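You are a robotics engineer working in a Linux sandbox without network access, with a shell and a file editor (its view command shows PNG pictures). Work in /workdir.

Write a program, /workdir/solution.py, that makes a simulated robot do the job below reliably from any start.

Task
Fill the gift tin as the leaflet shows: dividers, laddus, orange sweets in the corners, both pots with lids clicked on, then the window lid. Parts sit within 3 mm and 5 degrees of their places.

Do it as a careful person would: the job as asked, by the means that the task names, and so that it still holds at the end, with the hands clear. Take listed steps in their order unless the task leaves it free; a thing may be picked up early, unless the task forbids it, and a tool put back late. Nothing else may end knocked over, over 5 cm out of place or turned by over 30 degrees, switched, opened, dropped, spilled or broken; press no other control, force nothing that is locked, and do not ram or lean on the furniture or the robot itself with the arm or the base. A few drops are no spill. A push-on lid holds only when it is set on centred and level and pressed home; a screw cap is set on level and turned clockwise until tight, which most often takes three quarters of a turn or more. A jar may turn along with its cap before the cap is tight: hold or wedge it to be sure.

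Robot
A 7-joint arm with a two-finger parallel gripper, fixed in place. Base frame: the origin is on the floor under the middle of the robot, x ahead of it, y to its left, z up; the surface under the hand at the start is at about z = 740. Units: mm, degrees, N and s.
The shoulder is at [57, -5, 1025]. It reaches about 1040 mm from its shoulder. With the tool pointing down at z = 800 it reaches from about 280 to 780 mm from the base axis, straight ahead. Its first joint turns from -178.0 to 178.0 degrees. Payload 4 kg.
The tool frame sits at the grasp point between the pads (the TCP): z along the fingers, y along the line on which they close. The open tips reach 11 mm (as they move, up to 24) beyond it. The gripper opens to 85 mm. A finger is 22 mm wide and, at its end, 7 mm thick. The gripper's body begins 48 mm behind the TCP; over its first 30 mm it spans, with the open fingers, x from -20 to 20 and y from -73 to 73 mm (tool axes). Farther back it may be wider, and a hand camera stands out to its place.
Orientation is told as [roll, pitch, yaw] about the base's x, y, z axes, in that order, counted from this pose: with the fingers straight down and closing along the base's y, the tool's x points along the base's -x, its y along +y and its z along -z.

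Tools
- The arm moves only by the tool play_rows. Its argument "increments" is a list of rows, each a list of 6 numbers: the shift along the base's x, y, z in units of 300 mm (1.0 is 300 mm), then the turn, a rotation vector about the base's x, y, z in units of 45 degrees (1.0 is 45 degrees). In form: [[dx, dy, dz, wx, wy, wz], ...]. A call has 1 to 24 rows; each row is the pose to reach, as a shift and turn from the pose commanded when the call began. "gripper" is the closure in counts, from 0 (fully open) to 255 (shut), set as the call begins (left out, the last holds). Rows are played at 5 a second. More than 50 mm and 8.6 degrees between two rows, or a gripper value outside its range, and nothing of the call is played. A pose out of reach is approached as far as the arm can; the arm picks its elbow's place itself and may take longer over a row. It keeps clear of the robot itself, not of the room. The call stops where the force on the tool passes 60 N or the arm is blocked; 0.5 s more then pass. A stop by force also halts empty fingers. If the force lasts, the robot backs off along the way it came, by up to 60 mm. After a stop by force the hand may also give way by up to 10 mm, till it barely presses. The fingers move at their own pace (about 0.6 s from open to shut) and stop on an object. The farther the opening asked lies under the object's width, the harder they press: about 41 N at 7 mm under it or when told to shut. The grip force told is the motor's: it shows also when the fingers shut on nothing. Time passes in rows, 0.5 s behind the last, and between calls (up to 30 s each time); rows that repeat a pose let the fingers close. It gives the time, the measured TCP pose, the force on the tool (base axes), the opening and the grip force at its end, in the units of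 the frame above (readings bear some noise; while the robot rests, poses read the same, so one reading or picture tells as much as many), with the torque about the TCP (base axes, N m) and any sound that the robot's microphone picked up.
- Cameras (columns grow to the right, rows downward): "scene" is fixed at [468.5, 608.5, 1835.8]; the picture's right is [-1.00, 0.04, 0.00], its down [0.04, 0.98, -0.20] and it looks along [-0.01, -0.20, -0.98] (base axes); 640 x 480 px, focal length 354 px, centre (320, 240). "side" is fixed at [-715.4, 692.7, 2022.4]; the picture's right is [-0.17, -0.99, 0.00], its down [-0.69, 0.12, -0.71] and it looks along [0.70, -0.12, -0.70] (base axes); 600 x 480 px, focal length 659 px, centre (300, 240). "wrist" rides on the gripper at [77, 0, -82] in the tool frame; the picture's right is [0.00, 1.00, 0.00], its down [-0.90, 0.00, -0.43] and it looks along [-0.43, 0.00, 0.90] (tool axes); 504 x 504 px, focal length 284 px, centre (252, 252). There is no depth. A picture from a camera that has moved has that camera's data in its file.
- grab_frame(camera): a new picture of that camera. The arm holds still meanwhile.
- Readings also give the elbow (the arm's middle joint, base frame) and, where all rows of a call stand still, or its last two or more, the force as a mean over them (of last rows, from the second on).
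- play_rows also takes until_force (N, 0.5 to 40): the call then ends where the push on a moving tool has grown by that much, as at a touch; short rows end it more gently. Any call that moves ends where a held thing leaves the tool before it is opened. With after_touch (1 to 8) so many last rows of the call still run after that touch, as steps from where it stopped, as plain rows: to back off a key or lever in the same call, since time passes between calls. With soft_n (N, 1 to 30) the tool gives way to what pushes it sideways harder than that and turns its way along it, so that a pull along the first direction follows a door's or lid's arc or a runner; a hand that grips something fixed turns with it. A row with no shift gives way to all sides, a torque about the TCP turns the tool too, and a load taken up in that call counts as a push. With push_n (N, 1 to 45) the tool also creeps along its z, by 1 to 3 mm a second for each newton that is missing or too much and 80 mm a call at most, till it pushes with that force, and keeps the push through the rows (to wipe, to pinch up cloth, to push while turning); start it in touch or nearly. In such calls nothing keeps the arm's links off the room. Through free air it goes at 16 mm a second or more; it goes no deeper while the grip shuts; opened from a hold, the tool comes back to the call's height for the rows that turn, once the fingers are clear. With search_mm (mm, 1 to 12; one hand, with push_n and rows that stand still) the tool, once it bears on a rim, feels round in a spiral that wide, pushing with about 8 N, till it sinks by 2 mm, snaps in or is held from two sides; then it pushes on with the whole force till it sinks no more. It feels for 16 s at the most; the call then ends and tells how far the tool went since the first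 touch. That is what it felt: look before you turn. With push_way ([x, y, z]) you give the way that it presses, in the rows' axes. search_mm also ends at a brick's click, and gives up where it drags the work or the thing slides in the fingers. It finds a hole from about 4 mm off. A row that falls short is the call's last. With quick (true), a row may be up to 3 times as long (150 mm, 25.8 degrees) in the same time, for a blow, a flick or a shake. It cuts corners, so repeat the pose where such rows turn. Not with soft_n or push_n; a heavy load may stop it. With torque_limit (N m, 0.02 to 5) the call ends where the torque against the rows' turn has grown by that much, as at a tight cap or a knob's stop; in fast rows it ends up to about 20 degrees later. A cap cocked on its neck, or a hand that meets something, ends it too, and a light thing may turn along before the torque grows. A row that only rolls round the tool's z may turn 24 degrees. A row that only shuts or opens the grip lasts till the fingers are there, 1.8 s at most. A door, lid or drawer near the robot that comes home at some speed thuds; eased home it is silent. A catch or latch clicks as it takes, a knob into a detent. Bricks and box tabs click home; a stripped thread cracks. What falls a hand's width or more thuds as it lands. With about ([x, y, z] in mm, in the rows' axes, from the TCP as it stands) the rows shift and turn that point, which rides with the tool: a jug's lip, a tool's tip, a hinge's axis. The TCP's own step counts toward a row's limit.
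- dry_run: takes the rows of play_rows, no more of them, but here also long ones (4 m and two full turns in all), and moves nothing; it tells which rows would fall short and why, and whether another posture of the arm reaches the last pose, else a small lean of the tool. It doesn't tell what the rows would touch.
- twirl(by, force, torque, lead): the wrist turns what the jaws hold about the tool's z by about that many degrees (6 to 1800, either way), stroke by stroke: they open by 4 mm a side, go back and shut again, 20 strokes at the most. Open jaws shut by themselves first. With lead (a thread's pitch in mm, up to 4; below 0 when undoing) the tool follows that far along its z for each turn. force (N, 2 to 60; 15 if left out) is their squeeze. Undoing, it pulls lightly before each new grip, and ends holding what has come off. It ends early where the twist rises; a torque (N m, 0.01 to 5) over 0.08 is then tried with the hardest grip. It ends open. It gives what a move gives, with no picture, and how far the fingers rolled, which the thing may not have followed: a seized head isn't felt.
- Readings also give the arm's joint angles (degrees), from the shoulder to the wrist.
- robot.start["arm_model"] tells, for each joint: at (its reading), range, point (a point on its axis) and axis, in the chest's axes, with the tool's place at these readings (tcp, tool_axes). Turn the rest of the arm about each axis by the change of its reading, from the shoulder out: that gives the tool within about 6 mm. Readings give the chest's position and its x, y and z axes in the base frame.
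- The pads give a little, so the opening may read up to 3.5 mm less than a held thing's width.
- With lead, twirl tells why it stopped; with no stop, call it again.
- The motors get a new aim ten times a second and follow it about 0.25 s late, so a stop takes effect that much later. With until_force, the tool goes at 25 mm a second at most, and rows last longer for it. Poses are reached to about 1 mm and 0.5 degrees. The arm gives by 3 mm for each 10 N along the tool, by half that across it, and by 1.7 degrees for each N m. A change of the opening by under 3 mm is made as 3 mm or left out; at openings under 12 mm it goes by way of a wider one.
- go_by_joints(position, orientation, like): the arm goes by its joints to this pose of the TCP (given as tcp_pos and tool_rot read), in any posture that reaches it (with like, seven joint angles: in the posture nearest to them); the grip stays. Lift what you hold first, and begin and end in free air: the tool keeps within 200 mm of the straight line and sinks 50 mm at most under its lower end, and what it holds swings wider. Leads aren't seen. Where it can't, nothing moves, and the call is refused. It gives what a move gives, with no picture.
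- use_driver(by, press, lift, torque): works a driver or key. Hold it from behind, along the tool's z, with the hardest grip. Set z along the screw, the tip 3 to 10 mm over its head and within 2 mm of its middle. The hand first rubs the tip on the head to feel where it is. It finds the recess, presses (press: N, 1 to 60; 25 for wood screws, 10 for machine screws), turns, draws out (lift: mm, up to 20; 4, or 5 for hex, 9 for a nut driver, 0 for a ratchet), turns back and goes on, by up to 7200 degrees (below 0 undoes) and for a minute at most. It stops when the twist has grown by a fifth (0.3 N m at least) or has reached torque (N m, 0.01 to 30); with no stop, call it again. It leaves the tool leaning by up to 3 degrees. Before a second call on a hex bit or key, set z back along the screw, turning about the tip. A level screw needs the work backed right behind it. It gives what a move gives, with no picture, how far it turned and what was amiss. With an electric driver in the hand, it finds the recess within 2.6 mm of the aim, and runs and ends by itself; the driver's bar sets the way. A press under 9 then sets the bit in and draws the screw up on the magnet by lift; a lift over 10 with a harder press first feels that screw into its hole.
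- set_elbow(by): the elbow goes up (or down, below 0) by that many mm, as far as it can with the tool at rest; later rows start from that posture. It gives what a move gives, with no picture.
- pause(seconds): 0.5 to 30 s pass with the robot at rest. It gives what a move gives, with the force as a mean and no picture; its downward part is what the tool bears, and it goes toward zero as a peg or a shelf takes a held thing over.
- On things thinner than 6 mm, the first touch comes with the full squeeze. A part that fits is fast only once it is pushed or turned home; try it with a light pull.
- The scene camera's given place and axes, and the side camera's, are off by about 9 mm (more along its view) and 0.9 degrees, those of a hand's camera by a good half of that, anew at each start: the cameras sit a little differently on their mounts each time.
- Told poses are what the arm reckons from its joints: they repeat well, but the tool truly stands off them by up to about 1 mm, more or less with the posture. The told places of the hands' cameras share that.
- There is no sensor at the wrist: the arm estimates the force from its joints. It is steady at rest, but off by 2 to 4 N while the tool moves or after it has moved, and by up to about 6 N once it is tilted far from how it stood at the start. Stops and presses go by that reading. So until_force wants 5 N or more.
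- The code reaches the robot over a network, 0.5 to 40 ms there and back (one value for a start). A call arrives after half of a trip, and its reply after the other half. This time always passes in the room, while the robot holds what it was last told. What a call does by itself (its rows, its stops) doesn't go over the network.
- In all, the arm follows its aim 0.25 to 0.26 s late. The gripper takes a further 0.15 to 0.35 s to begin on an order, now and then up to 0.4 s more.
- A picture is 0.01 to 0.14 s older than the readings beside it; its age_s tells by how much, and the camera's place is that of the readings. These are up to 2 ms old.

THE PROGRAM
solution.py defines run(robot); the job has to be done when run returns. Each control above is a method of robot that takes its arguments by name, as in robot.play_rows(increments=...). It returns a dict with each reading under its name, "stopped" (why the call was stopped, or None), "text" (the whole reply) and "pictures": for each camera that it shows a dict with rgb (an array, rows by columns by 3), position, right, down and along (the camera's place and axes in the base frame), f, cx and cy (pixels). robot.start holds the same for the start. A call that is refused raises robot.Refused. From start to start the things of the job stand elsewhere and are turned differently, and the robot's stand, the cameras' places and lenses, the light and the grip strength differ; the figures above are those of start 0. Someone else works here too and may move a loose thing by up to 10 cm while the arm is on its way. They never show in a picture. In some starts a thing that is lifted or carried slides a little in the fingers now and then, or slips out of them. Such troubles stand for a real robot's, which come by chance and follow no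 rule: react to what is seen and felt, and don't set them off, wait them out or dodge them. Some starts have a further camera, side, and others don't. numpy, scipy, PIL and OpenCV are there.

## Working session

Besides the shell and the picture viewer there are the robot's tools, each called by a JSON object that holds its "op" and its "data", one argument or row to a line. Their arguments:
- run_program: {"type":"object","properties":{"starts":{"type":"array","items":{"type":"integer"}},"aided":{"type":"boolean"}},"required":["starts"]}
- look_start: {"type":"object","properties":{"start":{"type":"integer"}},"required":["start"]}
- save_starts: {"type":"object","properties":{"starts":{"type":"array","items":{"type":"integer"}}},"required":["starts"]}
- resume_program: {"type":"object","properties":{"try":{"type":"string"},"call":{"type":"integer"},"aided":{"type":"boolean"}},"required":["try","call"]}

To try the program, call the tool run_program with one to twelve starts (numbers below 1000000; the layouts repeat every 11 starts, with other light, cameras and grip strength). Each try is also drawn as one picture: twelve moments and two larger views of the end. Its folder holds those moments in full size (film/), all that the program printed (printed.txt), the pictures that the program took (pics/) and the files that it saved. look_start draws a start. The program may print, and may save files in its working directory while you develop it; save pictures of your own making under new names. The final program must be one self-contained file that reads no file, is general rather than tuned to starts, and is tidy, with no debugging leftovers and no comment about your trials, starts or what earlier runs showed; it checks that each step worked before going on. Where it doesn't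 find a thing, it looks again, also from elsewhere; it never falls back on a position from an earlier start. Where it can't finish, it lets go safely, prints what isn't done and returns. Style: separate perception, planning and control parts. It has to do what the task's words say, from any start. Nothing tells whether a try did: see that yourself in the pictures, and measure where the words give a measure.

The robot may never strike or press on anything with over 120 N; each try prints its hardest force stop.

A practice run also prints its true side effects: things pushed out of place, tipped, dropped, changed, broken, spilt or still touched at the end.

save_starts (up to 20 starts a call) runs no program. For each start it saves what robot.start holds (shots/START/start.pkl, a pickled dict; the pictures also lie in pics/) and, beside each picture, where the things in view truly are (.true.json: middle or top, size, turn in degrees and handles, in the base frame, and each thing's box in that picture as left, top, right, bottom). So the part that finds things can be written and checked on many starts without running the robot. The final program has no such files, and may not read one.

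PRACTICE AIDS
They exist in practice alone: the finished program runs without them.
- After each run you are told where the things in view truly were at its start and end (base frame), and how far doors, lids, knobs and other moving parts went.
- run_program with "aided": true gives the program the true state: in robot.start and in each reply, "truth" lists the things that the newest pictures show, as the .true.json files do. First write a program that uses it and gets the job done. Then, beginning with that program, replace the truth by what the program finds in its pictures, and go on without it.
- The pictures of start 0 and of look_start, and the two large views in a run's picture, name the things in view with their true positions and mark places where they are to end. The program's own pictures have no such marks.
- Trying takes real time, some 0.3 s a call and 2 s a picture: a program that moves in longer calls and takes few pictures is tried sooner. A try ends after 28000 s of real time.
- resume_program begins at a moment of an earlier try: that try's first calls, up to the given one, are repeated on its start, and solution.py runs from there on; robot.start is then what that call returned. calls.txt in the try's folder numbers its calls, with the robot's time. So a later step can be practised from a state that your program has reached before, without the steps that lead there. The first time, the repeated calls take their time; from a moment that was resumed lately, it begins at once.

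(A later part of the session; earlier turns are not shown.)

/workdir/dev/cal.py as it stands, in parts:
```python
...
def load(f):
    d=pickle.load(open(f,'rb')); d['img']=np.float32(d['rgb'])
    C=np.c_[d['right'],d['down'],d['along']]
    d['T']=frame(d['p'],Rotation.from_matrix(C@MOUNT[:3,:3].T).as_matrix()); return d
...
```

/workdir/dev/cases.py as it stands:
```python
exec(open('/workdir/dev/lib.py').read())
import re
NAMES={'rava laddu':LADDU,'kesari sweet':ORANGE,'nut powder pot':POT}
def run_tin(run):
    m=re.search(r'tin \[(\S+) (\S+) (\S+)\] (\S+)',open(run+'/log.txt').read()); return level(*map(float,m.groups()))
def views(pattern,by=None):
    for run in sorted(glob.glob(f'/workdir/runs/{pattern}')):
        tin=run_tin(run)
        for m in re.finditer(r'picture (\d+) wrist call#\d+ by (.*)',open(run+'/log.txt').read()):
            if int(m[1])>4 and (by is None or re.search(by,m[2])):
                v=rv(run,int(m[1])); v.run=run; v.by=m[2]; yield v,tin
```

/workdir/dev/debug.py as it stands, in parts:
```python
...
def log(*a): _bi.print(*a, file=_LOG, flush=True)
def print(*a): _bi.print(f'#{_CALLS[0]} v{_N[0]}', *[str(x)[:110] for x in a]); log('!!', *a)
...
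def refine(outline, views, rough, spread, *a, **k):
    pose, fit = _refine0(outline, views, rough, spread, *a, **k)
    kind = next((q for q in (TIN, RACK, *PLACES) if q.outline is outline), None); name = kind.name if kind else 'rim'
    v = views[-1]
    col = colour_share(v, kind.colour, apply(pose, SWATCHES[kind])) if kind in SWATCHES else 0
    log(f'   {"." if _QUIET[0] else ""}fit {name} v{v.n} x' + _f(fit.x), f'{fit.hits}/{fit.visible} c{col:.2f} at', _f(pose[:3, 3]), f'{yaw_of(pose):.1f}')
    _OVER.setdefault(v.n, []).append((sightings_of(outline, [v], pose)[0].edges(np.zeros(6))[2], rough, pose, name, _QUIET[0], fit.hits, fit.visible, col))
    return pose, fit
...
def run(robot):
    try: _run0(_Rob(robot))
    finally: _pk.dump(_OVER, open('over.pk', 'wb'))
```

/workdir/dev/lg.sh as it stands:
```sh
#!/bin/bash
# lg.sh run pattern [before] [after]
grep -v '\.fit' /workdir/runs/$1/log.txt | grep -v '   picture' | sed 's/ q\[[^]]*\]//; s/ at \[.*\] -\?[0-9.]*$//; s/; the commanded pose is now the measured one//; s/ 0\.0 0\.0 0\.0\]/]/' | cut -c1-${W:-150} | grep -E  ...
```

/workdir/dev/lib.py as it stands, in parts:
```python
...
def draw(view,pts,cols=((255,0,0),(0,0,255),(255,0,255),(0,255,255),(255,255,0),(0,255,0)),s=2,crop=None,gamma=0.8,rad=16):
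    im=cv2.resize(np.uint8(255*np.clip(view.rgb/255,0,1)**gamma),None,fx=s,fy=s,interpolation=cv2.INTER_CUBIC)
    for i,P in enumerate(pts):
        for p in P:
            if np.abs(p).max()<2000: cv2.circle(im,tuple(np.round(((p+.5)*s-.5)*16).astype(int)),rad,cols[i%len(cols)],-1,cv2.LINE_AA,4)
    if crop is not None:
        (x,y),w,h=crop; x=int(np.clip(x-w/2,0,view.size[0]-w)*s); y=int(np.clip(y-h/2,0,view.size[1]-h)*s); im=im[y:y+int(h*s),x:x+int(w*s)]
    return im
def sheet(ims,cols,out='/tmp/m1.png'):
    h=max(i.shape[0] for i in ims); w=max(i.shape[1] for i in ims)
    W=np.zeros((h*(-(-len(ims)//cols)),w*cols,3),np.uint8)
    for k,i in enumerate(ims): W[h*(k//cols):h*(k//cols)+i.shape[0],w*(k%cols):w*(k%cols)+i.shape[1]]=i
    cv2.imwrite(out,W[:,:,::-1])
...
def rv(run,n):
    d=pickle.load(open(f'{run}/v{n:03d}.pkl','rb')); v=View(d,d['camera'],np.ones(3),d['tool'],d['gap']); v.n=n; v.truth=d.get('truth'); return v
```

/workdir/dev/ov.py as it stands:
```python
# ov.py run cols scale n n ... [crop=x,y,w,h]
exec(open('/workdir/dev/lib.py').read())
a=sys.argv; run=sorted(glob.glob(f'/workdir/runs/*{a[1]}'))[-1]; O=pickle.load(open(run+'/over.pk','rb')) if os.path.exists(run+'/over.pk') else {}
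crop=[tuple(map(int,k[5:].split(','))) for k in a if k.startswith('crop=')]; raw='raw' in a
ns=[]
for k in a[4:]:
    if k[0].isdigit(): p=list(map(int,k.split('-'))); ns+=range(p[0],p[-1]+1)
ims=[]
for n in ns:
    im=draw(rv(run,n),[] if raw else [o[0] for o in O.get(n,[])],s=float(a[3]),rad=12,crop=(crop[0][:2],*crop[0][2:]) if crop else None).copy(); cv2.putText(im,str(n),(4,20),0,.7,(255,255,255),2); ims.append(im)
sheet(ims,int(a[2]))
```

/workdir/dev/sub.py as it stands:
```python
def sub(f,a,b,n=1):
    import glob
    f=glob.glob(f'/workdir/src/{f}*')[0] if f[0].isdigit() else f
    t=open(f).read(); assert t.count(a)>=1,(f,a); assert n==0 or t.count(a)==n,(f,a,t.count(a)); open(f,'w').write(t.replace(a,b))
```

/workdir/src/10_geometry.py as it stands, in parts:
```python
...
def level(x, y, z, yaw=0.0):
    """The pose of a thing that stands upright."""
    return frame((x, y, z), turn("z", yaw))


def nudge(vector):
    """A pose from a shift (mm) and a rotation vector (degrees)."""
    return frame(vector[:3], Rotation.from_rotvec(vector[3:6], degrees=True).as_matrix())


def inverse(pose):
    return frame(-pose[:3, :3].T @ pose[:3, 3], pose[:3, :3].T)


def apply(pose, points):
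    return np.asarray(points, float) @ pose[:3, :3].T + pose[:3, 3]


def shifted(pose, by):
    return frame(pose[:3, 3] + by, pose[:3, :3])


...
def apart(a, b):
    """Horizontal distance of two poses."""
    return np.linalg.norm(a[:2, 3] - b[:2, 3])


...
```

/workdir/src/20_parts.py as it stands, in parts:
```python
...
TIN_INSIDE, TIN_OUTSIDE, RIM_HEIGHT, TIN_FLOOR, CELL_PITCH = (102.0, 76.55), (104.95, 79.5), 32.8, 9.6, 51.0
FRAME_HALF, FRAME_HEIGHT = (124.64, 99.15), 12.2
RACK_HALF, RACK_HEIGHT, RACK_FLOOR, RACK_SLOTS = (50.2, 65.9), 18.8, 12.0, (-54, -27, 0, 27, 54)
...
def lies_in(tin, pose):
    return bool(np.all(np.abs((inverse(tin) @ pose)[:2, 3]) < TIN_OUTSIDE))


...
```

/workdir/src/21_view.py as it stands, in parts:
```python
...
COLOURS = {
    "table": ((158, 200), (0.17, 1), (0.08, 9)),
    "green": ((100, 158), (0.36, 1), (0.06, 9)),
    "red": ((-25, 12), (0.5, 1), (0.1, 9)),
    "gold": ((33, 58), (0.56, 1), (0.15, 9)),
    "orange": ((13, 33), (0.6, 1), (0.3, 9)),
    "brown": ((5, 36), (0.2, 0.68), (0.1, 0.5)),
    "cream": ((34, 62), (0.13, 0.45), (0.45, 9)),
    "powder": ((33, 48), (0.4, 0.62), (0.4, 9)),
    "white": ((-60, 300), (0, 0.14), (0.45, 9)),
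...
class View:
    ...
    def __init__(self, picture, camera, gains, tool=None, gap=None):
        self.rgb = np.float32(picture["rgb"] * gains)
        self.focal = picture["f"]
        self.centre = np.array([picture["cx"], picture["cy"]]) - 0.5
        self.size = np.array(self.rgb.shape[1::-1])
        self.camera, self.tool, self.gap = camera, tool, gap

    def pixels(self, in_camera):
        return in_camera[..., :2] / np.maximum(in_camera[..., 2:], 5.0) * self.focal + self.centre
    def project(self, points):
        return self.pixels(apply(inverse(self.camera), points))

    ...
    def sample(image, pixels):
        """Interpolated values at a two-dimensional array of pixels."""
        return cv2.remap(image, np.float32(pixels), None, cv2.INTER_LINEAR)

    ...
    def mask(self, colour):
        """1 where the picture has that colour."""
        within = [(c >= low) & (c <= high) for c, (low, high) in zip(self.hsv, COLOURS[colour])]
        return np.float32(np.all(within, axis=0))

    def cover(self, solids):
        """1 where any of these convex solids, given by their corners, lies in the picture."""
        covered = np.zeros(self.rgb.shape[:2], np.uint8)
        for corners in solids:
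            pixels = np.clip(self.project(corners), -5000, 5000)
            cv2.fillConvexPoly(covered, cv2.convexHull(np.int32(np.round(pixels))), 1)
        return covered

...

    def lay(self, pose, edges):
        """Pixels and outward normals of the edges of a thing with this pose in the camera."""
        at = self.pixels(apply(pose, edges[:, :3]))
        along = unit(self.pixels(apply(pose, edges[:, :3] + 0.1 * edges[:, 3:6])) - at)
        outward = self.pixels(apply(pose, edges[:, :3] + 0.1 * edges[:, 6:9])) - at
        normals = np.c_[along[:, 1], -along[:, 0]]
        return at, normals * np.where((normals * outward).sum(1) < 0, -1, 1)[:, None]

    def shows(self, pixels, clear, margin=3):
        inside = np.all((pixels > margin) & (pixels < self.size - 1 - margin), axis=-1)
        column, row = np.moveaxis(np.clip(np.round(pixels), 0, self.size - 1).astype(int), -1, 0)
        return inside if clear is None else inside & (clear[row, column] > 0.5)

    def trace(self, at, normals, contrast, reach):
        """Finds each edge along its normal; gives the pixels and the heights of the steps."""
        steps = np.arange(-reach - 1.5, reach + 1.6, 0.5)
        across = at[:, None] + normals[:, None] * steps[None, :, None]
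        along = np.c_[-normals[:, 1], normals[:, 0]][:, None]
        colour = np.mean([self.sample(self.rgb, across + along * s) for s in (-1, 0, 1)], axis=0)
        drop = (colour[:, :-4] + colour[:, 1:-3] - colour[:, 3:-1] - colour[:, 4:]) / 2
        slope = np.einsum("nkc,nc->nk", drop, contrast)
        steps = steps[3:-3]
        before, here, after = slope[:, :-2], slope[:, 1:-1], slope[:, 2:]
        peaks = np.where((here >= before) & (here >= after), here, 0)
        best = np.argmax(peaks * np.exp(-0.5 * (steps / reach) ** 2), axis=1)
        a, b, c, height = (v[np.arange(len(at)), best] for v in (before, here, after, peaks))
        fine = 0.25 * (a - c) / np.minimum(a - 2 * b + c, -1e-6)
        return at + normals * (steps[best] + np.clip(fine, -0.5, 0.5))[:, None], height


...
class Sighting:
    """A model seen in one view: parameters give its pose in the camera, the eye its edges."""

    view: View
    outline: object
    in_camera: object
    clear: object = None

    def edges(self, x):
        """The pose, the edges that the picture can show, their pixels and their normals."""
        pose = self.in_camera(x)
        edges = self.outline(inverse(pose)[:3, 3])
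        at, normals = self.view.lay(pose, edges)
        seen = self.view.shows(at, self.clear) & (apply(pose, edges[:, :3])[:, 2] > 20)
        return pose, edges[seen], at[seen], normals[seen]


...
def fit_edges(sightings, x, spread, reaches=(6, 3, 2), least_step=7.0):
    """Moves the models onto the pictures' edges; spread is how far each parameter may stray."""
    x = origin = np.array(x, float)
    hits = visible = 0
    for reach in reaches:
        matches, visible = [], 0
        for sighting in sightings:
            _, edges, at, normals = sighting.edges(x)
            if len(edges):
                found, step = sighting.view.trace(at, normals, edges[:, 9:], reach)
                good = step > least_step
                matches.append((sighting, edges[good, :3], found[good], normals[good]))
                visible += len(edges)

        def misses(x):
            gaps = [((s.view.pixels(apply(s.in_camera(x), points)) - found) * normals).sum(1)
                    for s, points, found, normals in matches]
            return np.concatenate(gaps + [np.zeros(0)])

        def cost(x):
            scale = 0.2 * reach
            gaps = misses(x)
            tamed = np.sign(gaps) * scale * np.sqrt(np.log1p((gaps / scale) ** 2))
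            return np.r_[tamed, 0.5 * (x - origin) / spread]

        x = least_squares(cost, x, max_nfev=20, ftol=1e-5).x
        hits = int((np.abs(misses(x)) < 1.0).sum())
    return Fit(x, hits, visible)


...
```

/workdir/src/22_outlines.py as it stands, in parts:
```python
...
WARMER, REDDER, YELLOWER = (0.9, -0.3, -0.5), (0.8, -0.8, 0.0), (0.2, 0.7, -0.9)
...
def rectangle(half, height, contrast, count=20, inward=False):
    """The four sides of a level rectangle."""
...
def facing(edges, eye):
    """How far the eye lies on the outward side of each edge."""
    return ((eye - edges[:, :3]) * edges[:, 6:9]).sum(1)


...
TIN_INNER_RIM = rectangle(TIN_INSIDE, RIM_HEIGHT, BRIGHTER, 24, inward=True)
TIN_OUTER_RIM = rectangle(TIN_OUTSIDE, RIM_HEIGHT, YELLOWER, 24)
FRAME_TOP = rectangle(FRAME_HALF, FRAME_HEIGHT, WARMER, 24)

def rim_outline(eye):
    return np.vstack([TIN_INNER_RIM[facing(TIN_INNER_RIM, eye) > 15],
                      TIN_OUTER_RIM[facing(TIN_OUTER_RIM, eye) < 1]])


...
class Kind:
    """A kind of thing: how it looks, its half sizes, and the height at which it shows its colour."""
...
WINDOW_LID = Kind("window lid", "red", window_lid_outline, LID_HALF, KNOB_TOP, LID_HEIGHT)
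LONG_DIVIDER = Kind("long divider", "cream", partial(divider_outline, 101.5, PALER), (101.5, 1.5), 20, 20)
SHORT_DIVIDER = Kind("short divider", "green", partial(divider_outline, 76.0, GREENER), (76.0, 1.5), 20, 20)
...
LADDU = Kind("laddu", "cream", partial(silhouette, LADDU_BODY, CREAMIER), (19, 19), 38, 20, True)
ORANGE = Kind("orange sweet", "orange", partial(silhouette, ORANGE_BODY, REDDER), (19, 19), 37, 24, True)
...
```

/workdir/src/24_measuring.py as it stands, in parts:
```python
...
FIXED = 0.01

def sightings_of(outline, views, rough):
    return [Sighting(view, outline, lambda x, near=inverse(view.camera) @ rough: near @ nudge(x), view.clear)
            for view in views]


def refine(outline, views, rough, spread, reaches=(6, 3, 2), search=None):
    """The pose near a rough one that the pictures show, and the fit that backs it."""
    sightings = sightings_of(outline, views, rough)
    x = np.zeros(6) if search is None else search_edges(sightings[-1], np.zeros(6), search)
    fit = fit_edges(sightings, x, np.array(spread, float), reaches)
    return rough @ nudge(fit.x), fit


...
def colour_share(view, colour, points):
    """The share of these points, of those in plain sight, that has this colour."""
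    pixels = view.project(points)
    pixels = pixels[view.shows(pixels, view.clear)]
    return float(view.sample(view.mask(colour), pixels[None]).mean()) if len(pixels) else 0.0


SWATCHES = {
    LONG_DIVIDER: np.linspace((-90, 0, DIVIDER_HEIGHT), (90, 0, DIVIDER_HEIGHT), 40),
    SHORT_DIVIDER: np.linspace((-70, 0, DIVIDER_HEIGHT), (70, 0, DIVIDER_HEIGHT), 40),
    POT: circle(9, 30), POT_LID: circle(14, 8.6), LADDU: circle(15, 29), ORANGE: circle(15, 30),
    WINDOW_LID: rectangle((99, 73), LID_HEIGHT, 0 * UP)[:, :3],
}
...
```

```bash
cd /workdir; python - <<'P'
exec(open('dev/sub.py').read())
sub('21','''    "gold": ((33, 58), (0.56, 1), (0.15, 9)),
    "orange": ((13, 33), (0.6, 1), (0.3, 9)),''','''    "gold": ((33, 58), (0.56, 1), (0.15, 9)),
    "orange": ((13, 35), (0.52, 1), (0.3, 9)),''')
sub('21','"cream": ((34, 62), (0.13, 0.45), (0.45, 9)),','"cream": ((34, 78), (0.13, 0.45), (0.27, 9)),')
sub('21','''        self.camera, self.tool, self.gap = camera, tool, gap
''','''        self.camera, self.tool, self.gap = camera, tool, gap
        self._masks = {}
''')
sub('21','''        within = [(c >= low) & (c <= high) for c, (low, high) in zip(self.hsv, COLOURS[colour])]
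        return np.float32(np.all(within, axis=0))
''','''        if colour not in self._masks:
            within = [(c >= low) & (c <= high) for c, (low, high) in zip(self.hsv, COLOURS[colour])]
            self._masks[colour] = np.float32(np.all(within, axis=0))
        return self._masks[colour]
''')
sub('21','''    def trace(self, at, normals, contrast, reach):
        """Finds each edge along its normal; gives the pixels and the heights of the steps."""''','''    def trace(self, at, normals, contrast, reach, inside=None):
        """Finds each edge along its normal; gives the pixels and the heights of the steps.

        With a colour for the inside, any step that leaves this colour counts, whatever its contrast.
        """''')
sub('21','''        slope = np.einsum("nkc,nc->nk", drop, contrast)
''','''        if inside is None:
            slope = np.einsum("nkc,nc->nk", drop, contrast)
        else:
            within = self.sample(self.mask(inside), across[:, 2:-2] - 3 * normals[:, None])
            slope = np.linalg.norm(drop, axis=2) * cv2.blur(within, (3, 1))
''')
sub('21','''    clear: object = None

    def edges''','''    clear: object = None
    inside: str = None

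    def edges''')
sub('21','edges[:, 9:], reach)','edges[:, 9:], reach, sighting.inside)')
sub('24','''def sightings_of(outline, views, rough):
    return [Sighting(view, outline, lambda x, near=inverse(view.camera) @ rough: near @ nudge(x), view.clear)
            for view in views]''','''def sightings_of(outline, views, rough, inside=None):
    return [Sighting(view, outline, lambda x, near=inverse(view.camera) @ rough: near @ nudge(x), view.clear, inside)
            for view in views]''')
sub('24','''reaches=(6, 3, 2), search=None):''','''reaches=(6, 3, 2), search=None, inside=None):''')
sub('24','''sightings = sightings_of(outline, views, rough)''','''sightings = sightings_of(outline, views, rough, inside)''')
P
cat > /tmp/b1.py <<'P'
exec(open('/workdir/dev/cases.py').read())
rng=np.random.default_rng(0); rows=[]
for v,tin in views('012*','check|approach'):
    for t in v.truth or []:
        k=NAMES.get(t['name'])
        if k in (LADDU,ORANGE) and t['tilt']==0:
            pose=level(*t['centre'][:2],t['foot_top_z'][0]-(0.4 if t['foot_top_z'][0]==750 else 0)); px=v.project(apply(pose,SWATCHES[k]))
            if v.shows(px,v.clear,10).all() and t['foot_top_z'][0]<752:
                rough=shifted(pose,np.r_[rng.uniform(-3,3,2),0]); r=[]
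                for ins in (None,k.colour):
                    p,f=refine(k.outline,[v],rough,(5,5,FIXED,FIXED,FIXED,FIXED),(7,3,2),inside=ins); r+=[apart(p,pose),f.share,colour_share(v,k.colour,apply(p,SWATCHES[k]))]
                rows.append((k.name,lies_in(tin,pose),*r))
for k in ('laddu','orange sweet'):
  for i in (0,1):
    a=np.array([r[2:] for r in rows if r[0]==k and r[1]==i]); print(k,i,len(a)); print(np.percentile(a,[0,2,10,50,90,98,100],axis=0).T)
P
python /tmp/b1.py
```

```text
laddu 0 112
[[0.08 0.19 0.36 0.71 1.35 1.79 2.04]
 [0.55 0.61 0.67 0.79 1.   1.   1.  ]
 [0.61 0.65 0.69 0.86 1.   1.   1.  ]
 [0.15 0.2  0.35 0.81 1.51 2.21 2.84]
 [0.46 0.5  0.52 0.73 1.   1.   1.  ]
 [0.6  0.62 0.68 0.83 1.   1.   1.  ]]
laddu 1 86
[[0.07 0.19 0.37 1.04 2.05 5.5  7.41]
 [0.06 0.15 0.33 0.65 0.88 0.96 0.98]
 [0.52 0.63 0.81 0.96 1.   1.   1.  ]
 [0.03 0.15 0.46 1.13 2.01 2.96 7.13]
 [0.19 0.26 0.56 0.73 1.   1.   1.  ]
 [0.69 0.73 0.82 0.96 1.   1.   1.  ]]
orange sweet 0 119
[[0.08 0.11 0.27 0.69 1.19 1.34 1.5 ]
 [0.58 0.59 0.67 0.79 0.92 0.98 1.  ]
 [0.59 0.66 0.79 1.   1.   1.   1.  ]
 [0.03 0.08 0.22 0.7  1.24 1.93 2.99]
 [0.31 0.38 0.56 0.75 0.86 0.92 0.96]
 [0.49 0.63 0.78 1.   1.   1.   1.  ]]
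orange sweet 1 15
[[0.41 0.41 0.46 0.9  1.88 2.27 2.38]
 [0.46 0.46 0.47 0.56 0.65 0.74 0.77]
 [0.95 0.96 0.96 0.99 1.   1.   1.  ]
 [0.25 0.32 0.55 1.16 2.15 2.44 2.48]
 [0.4  0.42 0.49 0.62 0.87 0.92 0.92]
 [0.95 0.95 0.95 1.   1.   1.   1.  ]]
```

```bash
cd /workdir; cat > /tmp/b2.py <<'P'
exec(open('/workdir/dev/cases.py').read())
rng=np.random.default_rng(0); rows=[]
for v,tin in views('012*','check|approach'):
    for t in v.truth or []:
        k=NAMES.get(t['name'])
        if k in (LADDU,ORANGE) and t['tilt']==0:
            pose=level(*t['centre'][:2],t['foot_top_z'][0]-(0.4 if t['foot_top_z'][0]==750 else 0)); px=v.project(apply(pose,SWATCHES[k]))
            if v.shows(px,v.clear,10).all() and t['foot_top_z'][0]<752 and lies_in(tin,pose):
                rough=shifted(pose,np.r_[rng.uniform(-3,3,2),0])
                p,f=refine(k.outline,[v],rough,(5,5,FIXED,FIXED,FIXED,FIXED),(7,3,2),inside=k.colour)
                E=lambda q: sightings_of(k.outline,[v],q)[0].edges(np.zeros(6))[2]
                im=draw(v,[E(p),E(pose)],s=2.5,crop=(px.mean(0),100,100),rad=14).copy(); cv2.putText(im,f'{v.run[-2:]}:{v.n} e{apart(p,pose):.1f} s{f.share:.2f}',(2,14),0,.5,(255,255,255),1)
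                rows.append((apart(p,pose)-2*f.share,im))
rows.sort(key=lambda r:-r[0]); sheet([r[1] for r in rows[:18]+rows[50:56]],6)
P
python /tmp/b2.py
```

```text
(no output)
```

View /tmp/m1.png

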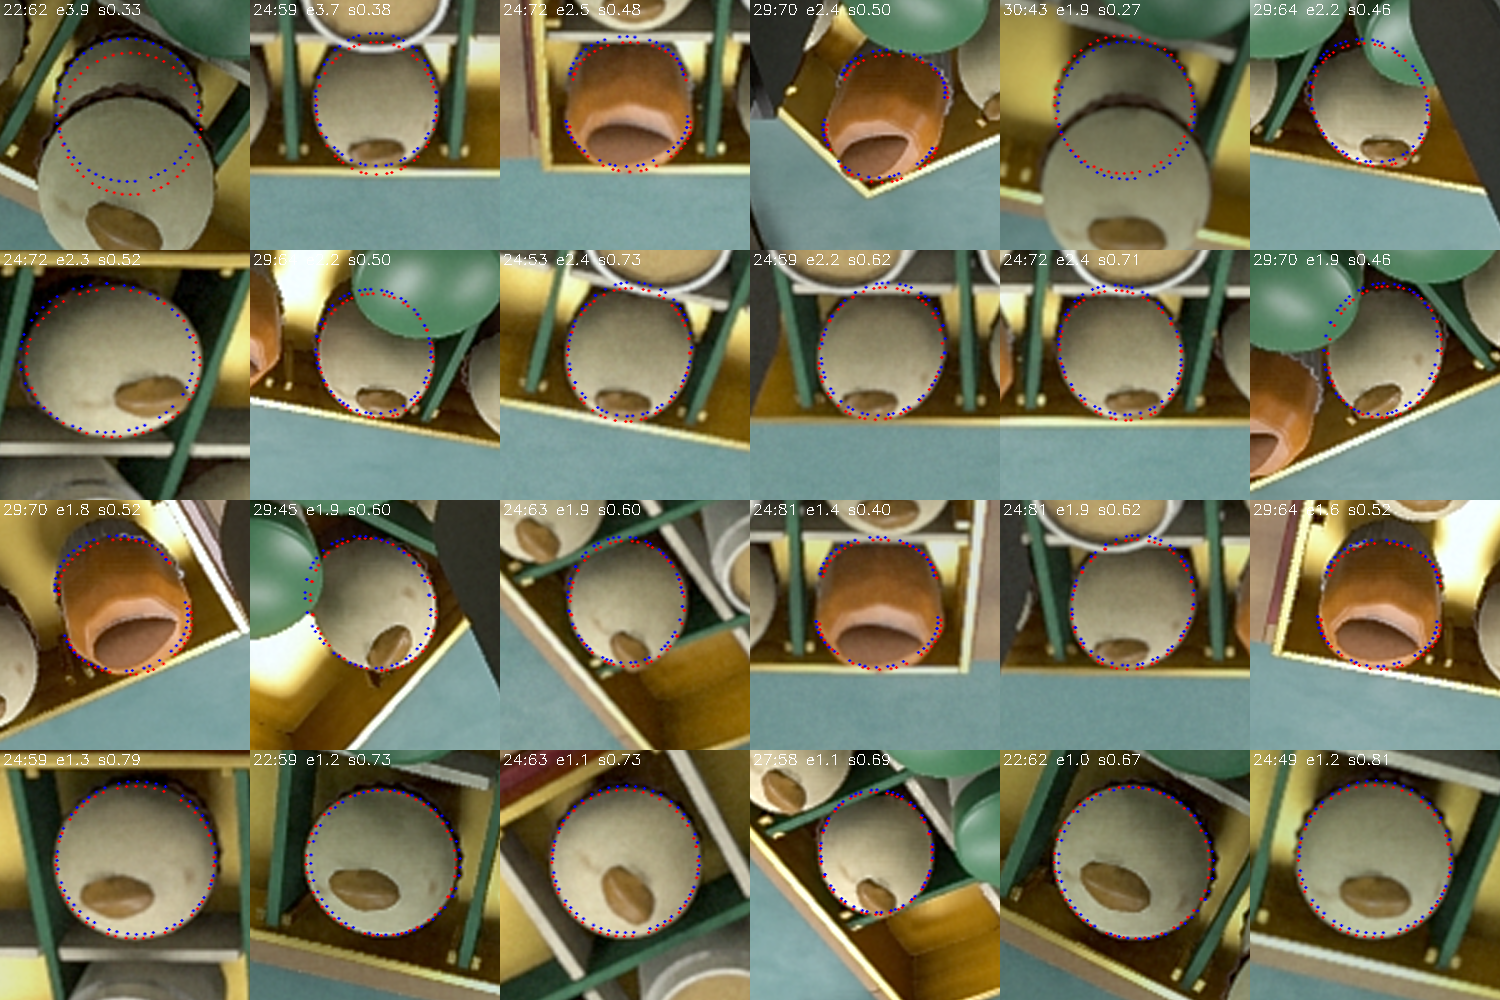

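```bash
cd /workdir; cat > /tmp/b3.py <<'P'
exec(open('/workdir/dev/cases.py').read())
for run in sorted(glob.glob('/workdir/runs/01[012]*')):
    O=pickle.load(open(run+'/over.pk','rb'))
    for n in sorted(O):
        for o in O[n]:
            if o[3]=='rack' and o[5]>40:
                v=rv(run,n); out=[]
                for y in RACK_SLOTS:
                    px=v.project(apply(o[2]@level(0,y,RACK_FLOOR),SWATCHES[SHORT_DIVIDER])); px=px[v.shows(px,v.clear)]
                    out.append(' '.join(f'{np.median(v.sample(c,px[None])):.{d}f}' for c,d in zip(v.hsv,(0,2,2))) if len(px) else '-')
                print(run[-10:],n,' | '.join(out))
P
python /tmp/b3.py; grep -h "  seat " runs/012*/log.txt | awk '{printf "%s %s; ", $2,$5}'; echo; grep -h "  click_on " runs/01[012]*/log.txt | awk '{printf "%s %s; ", $2,$5}'; echo;  W=130 dev/lg.sh 012_start23 'click_on' 6 5 | head -30
```

```text
010_start3 5 138 0.44 0.37 | 136 0.42 0.36 | 137 0.43 0.36 | 55 0.14 0.74 | 54 0.14 0.72
010_start3 14 139 0.44 0.37 | 137 0.43 0.37 | 138 0.43 0.37 | 25 0.39 0.22 | 56 0.13 0.75
010_start4 5 137 0.44 0.35 | 135 0.43 0.35 | 136 0.43 0.34 | 52 0.16 0.71 | 51 0.16 0.70
True 0.6; True 0.4; True 0.4; True 0.4; True 0.1; False 15.3; False 15.7; False 16.0; False 7.9; True -0.5; False 5.4; False 5.7; False 5.2; False 5.5; False 5.9; False 5.4; False 5.5; False 5.5; True 1.3; True 1.5; True 0.1; True 3.6; True -0.1; True 0.2; False 5.2; False 5.1; False 5.0; False 5.2; False 5.2; False 5.0; False 5.1; False 5.1; False 5.5; False 5.2; False 5.2; False 5.1; True 0.5; True 0.7; True -0.1; True -0.2; True 0.0; False 4.5; False 4.8; False 4.6; False 4.7; False 4.9; False 4.7; False 4.6; False 5.0; False 4.4; False 4.6; False 4.7; False 4.9; True 0.3; True 0.3; True 0.0; True -0.2; True 2.2; True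 0.1; True 0.1; False 4.9; False 5.1; False 5.2; False 5.0; False 4.9; False 5.3; False 5.0; False 5.1; False 34.0; False 38.7; False 5.1; False 5.0; True 0.1; True 0.5; True 0.6; False 5.9; False 5.7; False 5.4; False 5.6; False 5.5; False 5.6; False 5.8; False 5.5; False 5.6; False 5.6; False 5.4; False 5.7; True 1.1; True 1.1; True -0.2; True 0.2; True 0.1; False 5.2; False 5.2; False 5.6; False 5.4; False 5.2; False 5.4; False 5.4; False 5.4; False 5.3; False 5.4; False 5.3; False 5.4; 
True -0.9; True -0.1; True -0.7; True -3.1; True -11.6; True -2.8; False -14.2; False -15.6; False -15.6; False -15.6; False -13.3; False -16.5; False -16.1; False -16.0; False -13.7; False -16.1; False -16.1; False -19.3; False 5.6; False 5.4; False 5.3; False 5.5; False 5.8; False 5.9; False 5.6; False 5.7; False 5.6; False 5.5; False 5.4; False 5.5; True -0.7; True -0.8; True -2.6; True -12.1; True -3.8; True -8.1; 
   #227 n=12 until=6.0 z=808.0 e[0.6 0.0 7.3 0.2 0.0 0.1] F[-1 0 2] gap 41.6/33 g35 stopped in row 11: touch
   #228 n=8 push_=10 z=807.8 e[1.4 0.0 -0.2 0.1 -0.4 0.1] F[-2 1 9] gap 41.6/33 g35 
   #229 n=8 push_=17 z=806.0 e[1.9 -0.8 -1.9 0.2 -0.7 0.0] F[-3 0 16] gap 41.6/33 g35 
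   #230 n=8 push_=25 z=803.6 e[1.9 -1.3 -2.4 0.2 -1.2 0.0] F[-4 0 25] gap 41.6/33 g35 
   #231 n=8 push_=35 z=794.3 e[2.7 0.7 -9.3 0.2 -1.5 0.1] F[-2 3 28] gap 40.8/33 g36 
   #232 n=8 push_=45 z=790.5 e[0.7 -1.1 -3.8 -0.4 -0.2 -0.1] F[-9 3 43] gap 40.8/33 g34 
  click_on False [8.8 -1.5 -14.2 -0.1 -2.5 0.1]
   #233 n=4 z=790.8 e[0.0 0.3 -16.8 -0.3 0.3 -0.1] F[2 2 17] gap 41.3/33 g34 
   #234 n=2 z=791.7 e[-3.5 0.2 -7.9 -0.2 1.1 0.1] F[3 2 7] gap 40.8/33 g34 
   #235 n=2 z=793.2 e[-3.0 -0.4 -3.4 -0.1 1.5 0.0] F[0 1 5] gap 40.8/33 g34 
   #236 n=1 z=793.2 e[-2.3 1.0 -3.0 0.0 0.0 -0.1] F[0 1 2] gap 40.8/33 g34 
   #237 n=1 z=795.3 e[0.0 0.2 -0.2 0.1 0.1 -0.1] F[-1 1 1] gap 40.8/33 g33 
--
   #243 n=12 until=6.0 z=800.6 e[0.8 0.1 -0.1 0.0 0.0 -0.1] F[-1 1 1] gap 40.8/33 g34 
   #244 n=8 push_=10 z=799.7 e[1.5 0.5 -1.0 0.3 -0.5 0.0] F[-2 2 9] gap 40.8/33 g34 
   #245 n=8 push_=17 z=793.2 e[1.6 -0.1 -7.2 0.0 -0.9 0.0] F[-4 2 16] gap 40.8/33 g34 
   #246 n=8 push_=25 z=790.4 e[2.0 -0.7 -2.8 -0.6 -0.9 -0.2] F[-5 1 25] gap 40.8/33 g34 
   #247 n=8 push_=35 z=789.5 e[0.1 -0.2 -0.9 -0.5 -1.1 -0.1] F[-8 2 35] gap 40.8/33 g33 
   #248 n=8 push_=45 z=789.1 e[0.6 -0.1 -1.0 -0.4 -1.1 -0.2] F[-12 3 45] gap 40.8/33 g33 
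  click_on False [5.9 -0.2 -15.6 -0.7 -2.1 -0.3]
   #249 n=4 z=789.4 e[0.0 0.1 -17.2 0.1 0.2 0.0] F[-1 1 19] gap 40.8/33 g33 
   #250 n=2 z=790.5 e[-1.6 0.2 -8.4 0.1 0.7 -0.1] F[2 0 7] gap 40.8/33 g33 
   #251 n=1 z=791.1 e[-2.2 0.1 -4.1 0.3 1.2 -0.1] F[1 1 2] gap 40.8/33 g34 
   #252 n=1 z=793.1 e[-1.9 0.0 -1.0 0.3 0.7 0.4] F[-1 0 0] gap 40.8/33 g33 
   #253 n=1 z=794.1 e[1.0 0.5 0.0 0.4 0.6 -0.1] F[-1 0 1] gap 40.8/33 g33 
--
   #259 n=13 until=6.0 z=800.7 e[0.2 -0.1 0.0 0.0 -0.1 -0.1] F[-1 2 1] gap 40.8/33 g33 
   #260 n=8 push_=10 z=799.1 e[2.4 1.7 -1.6 0.3 -0.4 0.2] F[-1 4 9] gap 40.8/33 g34 
   #261 n=8 push_=17 z=791.9 e[0.8 -2.4 -7.2 -0.3 -0.5 0.0] F[0 1 13] gap 40.8/33 g34 
   #262 n=8 push_=25 z=789.9 e[1.1 0.5 -2.0 -0.7 -0.6 -0.1] F[-6 3 24] gap 40.8/33 g34 Traceback (most recent call last):
  File "/tmp/b3.py", line 3, in <module>
    O=pickle.load(open(run+'/over.pk','rb'))
                  ~~~~^^^^^^^^^^^^^^^^^^^^^
FileNotFoundError: [Errno 2] No such file or directory: '/workdir/runs/011_start6/over.pk'
```

```bash
cd /workdir; for r in 010_start3 010_start4 011_start6 012_start22 012_start27 012_start29 012_start30; do echo $r; W=120 dev/lg.sh $r 'click_on True' 4 0 | grep -E 'push|until|click' | sed 's/heard: //; s/stopped in row//'; done | head -70
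```

```text
010_start3
   #213 n=12 until=6.0 z=800.5 e[0.5 0.3 4.5 -0.1 -0.2 -0.3] F[0 0 0] gap 41.2/33 g34  12: touch
   #214 n=8 push_=10 z=800.3 e[0.8 0.2 -0.2 -0.2 -0.4 -0.2] F[-1 0 10] gap 41.2/33 g34 
   #215 n=8 push_=17 z=799.1 e[1.1 -0.1 -1.3 -0.1 -0.4 -0.1] F[-3 0 16] gap 41.2/33 g33  snap
  click_on True [1.5 0.0 -0.9 -0.2 -0.6 -0.3]
   #239 n=13 until=6.0 z=801.5 e[-0.1 0.2 5.2 0.1 0.1 -0.2] F[1 -2 1] gap 41.2/33 g34  12: touch
   #240 n=8 push_=10 z=801.3 e[1.2 -0.1 -0.2 0.0 -0.2 -0.1] F[0 -1 10] gap 41.2/33 g33 
   #241 n=8 push_=17 z=800.2 e[1.4 -0.6 -1.2 -0.1 -0.2 -0.1] F[-2 -1 16] gap 41.2/33 g33  snap
  click_on True [1.7 -0.6 -0.1 -0.1 -0.2 -0.2]
010_start4
   #198 n=12 until=6.0 z=802.4 e[0.0 0.5 4.9 -0.1 -0.1 -0.3] F[1 1 0] gap 41.4/33 g24  12: touch
   #199 n=8 push_=10 z=802.0 e[0.2 0.7 -0.4 0.2 -0.3 -0.2] F[0 0 10] gap 41.4/33 g24 
   #200 n=8 push_=17 z=800.8 e[1.0 1.6 -1.5 0.4 -0.4 -0.1] F[-2 -2 16] gap 41.4/33 g24  snap
  click_on True [1.0 2.0 -0.7 0.4 -0.5 -0.3]
   #224 n=12 until=6.0 z=801.0 e[0.6 0.0 5.3 -0.1 0.1 0.0] F[-1 0 0] gap 41.0/33 g25  12: touch
   #225 n=8 push_=10 z=800.8 e[0.5 0.2 -0.2 0.3 -0.1 0.0] F[-3 -1 10] gap 41.0/33 g25 
   #226 n=8 push_=17 z=800.6 e[0.9 1.1 -0.3 0.3 -0.3 0.0] F[-4 -2 17] gap 41.0/33 g25 
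   #227 n=8 push_=25 z=796.6 e[1.4 1.8 -4.2 0.4 -0.5 0.0] F[-4 -1 25] gap 41.0/33 g25  snap
  click_on True [2.0 2.2 -3.1 0.6 -0.6 0.0]
011_start6
012_start22
   #362 n=8 push_=10 z=803.3 e[0.5 0.6 -0.1 0.2 -0.3 0.0] F[-3 0 10] gap 41.6/33 g31 
   #363 n=8 push_=17 z=803.1 e[1.0 1.4 -0.3 0.3 -0.5 0.1] F[-4 -2 17] gap 41.6/33 g31 
   #364 n=8 push_=25 z=799.8 e[2.5 1.2 -3.5 0.7 -0.6 0.0] F[-5 -3 24] gap 41.2/33 g29 
   #365 n=8 push_=35 z=792.8 e[1.0 0.9 -7.0 0.6 -0.8 -0.1] F[-6 -7 33] gap 40.9/33 g30  snap
  click_on True [4.1 3.0 -11.6 1.0 -1.3 0.0]
   #389 n=12 until=6.0 z=800.8 e[-0.2 0.1 4.8 0.2 -0.1 -0.2] F[0 0 0] gap 41.6/33 g31  12: touch
   #390 n=8 push_=10 z=800.6 e[1.0 0.9 -0.2 0.0 -0.2 0.0] F[-2 -2 11] gap 41.6/33 g31 
   #391 n=8 push_=17 z=800.5 e[1.3 1.2 -0.2 0.2 -0.3 0.0] F[-3 -2 17] gap 41.6/33 g30 
   #392 n=8 push_=25 z=797.2 e[2.2 1.8 -3.5 0.4 -0.5 0.0] F[-4 -4 23] gap 41.6/33 g31  snap
  click_on True [2.8 2.4 -2.8 0.5 -0.7 -0.1]
012_start27
   #255 n=13 until=6.0 z=803.1 e[1.4 0.9 5.1] F[-3 -2 7] gap 41.0/33 g42 
   #256 n=8 push_=10 z=803.1 e[0.1 0.6 0.0 0.1 -0.2 0.0] F[-3 -2 10] gap 41.0/33 g42 
   #257 n=8 push_=17 z=802.4 e[0.9 1.2 -0.7 0.3 -0.5 0.0] F[-4 -3 18] gap 41.0/33 g42 
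   #258 n=8 push_=25 z=801.3 e[1.7 1.7 -1.6 0.6 -0.7 0.0] F[-6 -4 24] gap 41.0/33 g42  snap
  click_on True [3.4 2.5 -0.7 0.7 -0.9 0.0]
   #282 n=13 until=6.0 z=802.8 e[0.6 0.3 5.0 0.1 0.1 -0.1] F[-3 0 1] gap 41.4/33 g42  13: touch
   #283 n=8 push_=10 z=802.6 e[1.0 0.5 -0.2 0.2 -0.3 -0.1] F[-4 -1 10] gap 41.4/33 g42 
   #284 n=8 push_=17 z=802.1 e[1.7 1.0 -0.6 0.3 -0.4 -0.1] F[-6 -2 16] gap 41.4/33 g43 
   #285 n=8 push_=25 z=801.0 e[0.8 1.2 -1.5 0.3 -0.6 0.0] F[-9 -4 26] gap 41.4/33 g42  snap
  click_on True [3.0 1.7 -0.8 0.5 -0.8 -0.1]
012_start29
   #161 n=12 until=6.0 z=802.5 e[0.4 0.1 5.1 -0.1 -0.2 0.1] F[-1 0 1] gap 41.6/33 g30  12: touch
   #162 n=8 push_=10 z=802.3 e[0.9 -0.3 -0.2 -0.2 -0.5 0.2] F[-2 1 10] gap 41.6/33 g31 
   #163 n=8 push_=17 z=801.9 e[1.7 -0.7 -0.5 -0.3 -0.9 0.0] F[-3 1 16] gap 41.2/33 g30 
   #164 n=8 push_=25 z=798.8 e[1.9 -0.8 -3.5 -0.3 -1.1 0.1] F[-5 2 24] gap 41.6/33 g31  snap
  click_on True [4.0 -1.1 -2.6 -0.5 -1.6 0.2]
   #189 n=8 push_=10 z=802.3 e[1.1 -0.1 -0.1 -0.1 -0.3 0.0] F[-3 1 10] gap 41.2/33 g30 
   #190 n=8 push_=17 z=801.8 e[2.2 -0.5 -0.6 -0.2 -0.7 0.0] F[-5 2 16] gap 41.2/33 g30 
   #191 n=8 push_=25 z=799.5 e[2.0 -1.3 -2.7 -0.3 -1.0 0.0] F[-5 2 25] gap 41.2/33 g30 
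   #192 n=8 push_=35 z=790.0 e[1.8 -0.7 -9.5 -0.4 -1.1 0.0] F[-6 2 34] gap 41.2/33 g30  snap
  click_on True [6.6 -2.1 -12.1 -0.6 -1.7 -0.1]
012_start30
   #206 n=12 until=6.0 z=808.3 e[0.7 -0.3 7.2 -0.1 0.0 0.0] F[0 1 1] gap 41.3/33 g37  11: touch
   #207 n=8 push_=10 z=803.5 e[1.2 0.2 -4.8 -0.2 -0.7 0.0] F[-2 0 7] gap 41.3/33 g37 
   #208 n=8 push_=17 z=801.3 e[1.8 0.4 -2.2 -0.2 -0.7 0.0] F[-5 1 16] gap 41.3/33 g37  snap
  click_on True [2.4 0.4 -3.8 -0.3 -0.9 0.0]
   #233 n=8 push_=10 z=800.7 e[0.9 -0.3 -0.2 -0.1 -0.2 0.0] F[1 0 10] gap 41.3/33 g37 
   #234 n=8 push_=17 z=800.3 e[1.5 -0.3 -0.5 -0.3 -0.4 0.0] F[-1 0 16] gap 41.3/33 g37 
   #235 n=8 push_=25 z=796.5 e[1.6 -0.9 -4.2 -0.3 -0.6 0.0] F[-4 0 24] gap 40.8/33 g37 
   #236 n=8 push_=35 z=791.7 e[0.9 -1.2 -4.8 0.0 -0.9 0.1] F[-9 0 34] gap 40.8/33 g35  snap
  click_on True [4.5 -1.9 -8.1 -0.3 -1.3 0.1]
```

```bash
cd /workdir; sed -i "s/    O=pickle.load(open(run+'\/over.pk','rb'))/    O=pickle.load(open(run+'\/over.pk','rb')) if os.path.exists(run+'\/over.pk') else {}/" /tmp/b3.py; python /tmp/b3.py | grep 012; grep -A25 '===== pot lid 0' runs/012_start23/log.txt | grep picture;  python dev/ov.py 012_start23 3 1.6 28-33 crop=252,250,320,320
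```

```text
   picture 33 wrist call#218 by f transfer approach
   picture 34 wrist call#225 by f transfer set_in
   picture 38 wrist call#291 by f transfer approach
   picture 39 wrist call#294 by f transfer approach
   picture 40 wrist call#301 by f transfer set_in
   picture 44 wrist call#364 by f transfer approach
   picture 45 wrist call#367 by f transfer approach
   picture 46 wrist call#374 by f transfer set_in
```

View /tmp/m1.png

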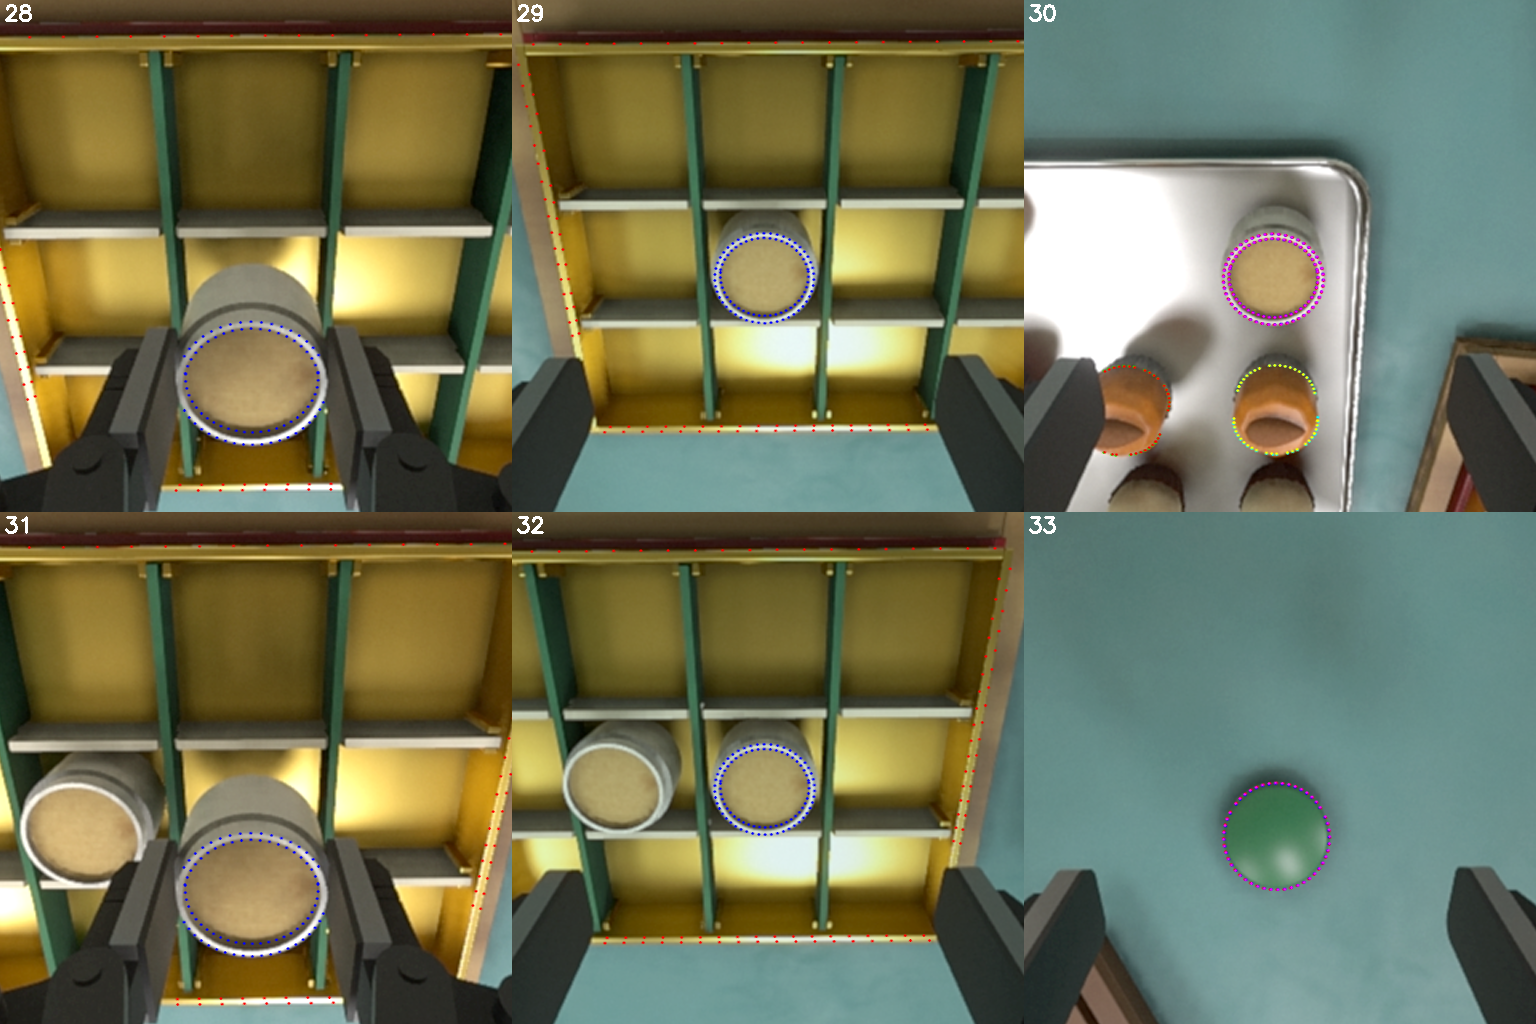

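```bash
cd /workdir; ls runs/012_start29 | grep -v '^v0' | head -30 | tr '\n' ' '; cat > /tmp/b3.py <<'P'
exec(open('/workdir/dev/cases.py').read())
for run in sorted(glob.glob('/workdir/runs/012*')):
    for m in list(re.finditer(r'fit rack v(\d+) .* at \[(\S+) (\S+) (\S+)\] (\S+)',open(run+'/log.txt').read()))[:2]:
        v=rv(run,int(m[1])); out=[]; rack=level(*map(float,m.groups()[1:]))
        for y in RACK_SLOTS:
            px=v.project(apply(rack@level(0,y,RACK_FLOOR),SWATCHES[SHORT_DIVIDER])); px=px[v.shows(px,v.clear)]
            out.append(' '.join(f'{np.median(v.sample(c,px[None])):.{d}f}' for c,d in zip(v.hsv,(0,2,2))) if len(px) else '-')
        print(run[-10:],m[1],' | '.join(out))
P
python /tmp/b3.py
```

```text
calls.txt film film.png log.txt over.pk pics printed.txt solution.py state_105.pk state_122.pk state_128.pk state_149.pk state_176.pk state_204.pk state_221.pk state_238.pk state_25.pk state_255.pk state_272.pk state_289.pk state_30.pk state_329.pk state_370.pk state_388.pk state_405.pk state_422.pk state_439.pk state_510.pk state_55.pk state_581.pk 12_start22 5 139 0.44 0.37 | 137 0.43 0.36 | 138 0.43 0.37 | 62 0.12 0.74 | 63 0.13 0.75
12_start22 15 137 0.43 0.36 | 137 0.43 0.36 | 138 0.43 0.37 | 26 0.45 0.20 | 58 0.13 0.73
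12_start23 5 137 0.43 0.37 | 135 0.41 0.37 | 134 0.40 0.37 | 45 0.16 0.80 | 45 0.16 0.80
12_start24 5 137 0.45 0.34 | 137 0.45 0.32 | 137 0.44 0.34 | 66 0.13 0.69 | 65 0.13 0.69
12_start24 10 138 0.45 0.34 | 137 0.44 0.32 | 136 0.43 0.34 | 61 0.13 0.69 | 61 0.13 0.68
12_start27 5 138 0.44 0.36 | 137 0.43 0.35 | 138 0.45 0.32 | 58 0.14 0.67 | 58 0.14 0.68
12_start29 5 67 0.12 0.69 | 66 0.12 0.70 | 138 0.45 0.34 | 137 0.44 0.34 | 138 0.45 0.36
12_start29 10 65 0.13 0.70 | 65 0.12 0.70 | 137 0.45 0.33 | 136 0.44 0.34 | 138 0.45 0.36
12_start30 5 61 0.13 0.68 | 60 0.12 0.67 | 135 0.42 0.34 | 137 0.42 0.33 | 138 0.45 0.33
```

```bash
cd /workdir; python - <<'P'
exec(open('dev/sub.py').read())
sub('21','''    "powder":''','''    "ivory": ((25, 100), (0.04, 0.26), (0.35, 9)),
    "powder":''')
sub('21','''    def lay(self, pose, edges):''','''    def hide(self, corners):
        """Leaves a convex solid out of what the picture is taken to show."""
        self.clear = self.clear * (1 - cv2.dilate(self.cover([corners]), np.ones((5, 5), np.uint8)))

    def lay(self, pose, edges):''')
sub('22','Kind("long divider", "cream"','Kind("long divider", "ivory"')
sub('22','''FRAME_TOP = ''','''TIN_SHOULDER = rectangle(TIN_OUTSIDE, SHOULDER_HEIGHT, YELLOWER, 24)
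FRAME_TOP = ''')
sub('22','''TIN_OUTER_RIM[facing(TIN_OUTER_RIM, eye) < 1]])''','''TIN_OUTER_RIM[facing(TIN_OUTER_RIM, eye) < 1],
                      TIN_SHOULDER[facing(TIN_SHOULDER, eye) > 25]])''')
sub('20','''FRAME_HALF, FRAME_HEIGHT = (124.64, 99.15), 12.2''','''FRAME_HALF, FRAME_HEIGHT, SHOULDER_HEIGHT = (124.64, 99.15), 12.2, 17.8''')
P
cat > /tmp/b4.py <<'P'
exec(open('/workdir/dev/cases.py').read())
rows=[]
for v,tin in views('012*','check|set_in'):
    old=lambda eye: np.vstack([TIN_INNER_RIM[facing(TIN_INNER_RIM, eye) > 15],TIN_OUTER_RIM[facing(TIN_OUTER_RIM, eye) < 1]])
    sh=lambda eye: TIN_SHOULDER[facing(TIN_SHOULDER, eye) > 25]
    p0,f0=refine(old,[v],tin,(1,1,FIXED,FIXED,FIXED,.4)); p1,f1=refine(rim_outline,[v],tin,(1,1,FIXED,FIXED,FIXED,.4))
    p2,f2=refine(sh,[v],p0,(FIXED,FIXED,2,FIXED,FIXED,FIXED))
    rows.append((f0.visible,f0.share,f1.visible,f1.share,apart(p0,p1),f2.visible,f2.share,f2.x[2]))
a=np.array(rows); print(len(a)); print(np.percentile(a,[0,2,10,50,90,98,100],axis=0).T); b=a[(a[:,5]>8)&(a[:,0]>25)]; print(len(b),np.percentile(b[:,6:],[2,10,50,90,98],axis=0).T)
P
python /tmp/b4.py
```

```text
303
[[  0.    16.6   70.   100.   143.6  154.92 175.  ]
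 [  0.     0.55   0.74   0.89   0.97   1.     1.  ]
 [  0.    31.    71.   103.   144.   154.92 175.  ]
 [  0.     0.51   0.72   0.88   0.97   0.99   1.  ]
 [  0.     0.     0.     0.     0.     1.13   4.68]
 [  0.     0.     0.     0.    18.8   24.    24.  ]
 [  0.     0.     0.     0.     0.     0.83   1.  ]
 [ -3.97  -2.51   0.     0.     0.    11.79  15.28]]
32 [[ 0.    0.    0.56  1.    1.  ]
 [-3.9  -3.04  0.   14.26 14.83]]
```

```bash
cd /workdir; cat > /tmp/b5.py <<'P'
exec(open('/workdir/dev/cases.py').read())
ims=[];seen=set()
for v,tin in views('012*','check|set_in'):
    old=lambda eye: np.vstack([TIN_INNER_RIM[facing(TIN_INNER_RIM, eye) > 15],TIN_OUTER_RIM[facing(TIN_OUTER_RIM, eye) < 1]])
    sh=lambda eye: TIN_SHOULDER[facing(TIN_SHOULDER, eye) > 25]
    p0,f0=refine(old,[v],tin,(1,1,FIXED,FIXED,FIXED,.4)); p1,f1=refine(rim_outline,[v],tin,(1,1,FIXED,FIXED,FIXED,.4))
    if (f0.visible<35 or f1.visible>f0.visible+8) and (v.run,v.n//6) not in seen:
        seen.add((v.run,v.n//6))
        E=lambda o: sightings_of(o,[v],p1)[0].edges(np.zeros(6))[2]
        im=draw(v,[E(old),E(sh)],s=.75,rad=16).copy(); cv2.putText(im,f'{v.run[-2:]}:{v.n} {f0.hits}/{f0.visible} {f1.hits}/{f1.visible}',(2,14),0,.5,(255,255,255),1); ims.append(im)
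print(len(ims)); sheet(ims[:12],4)
P
python /tmp/b5.py
```

```text
17
```

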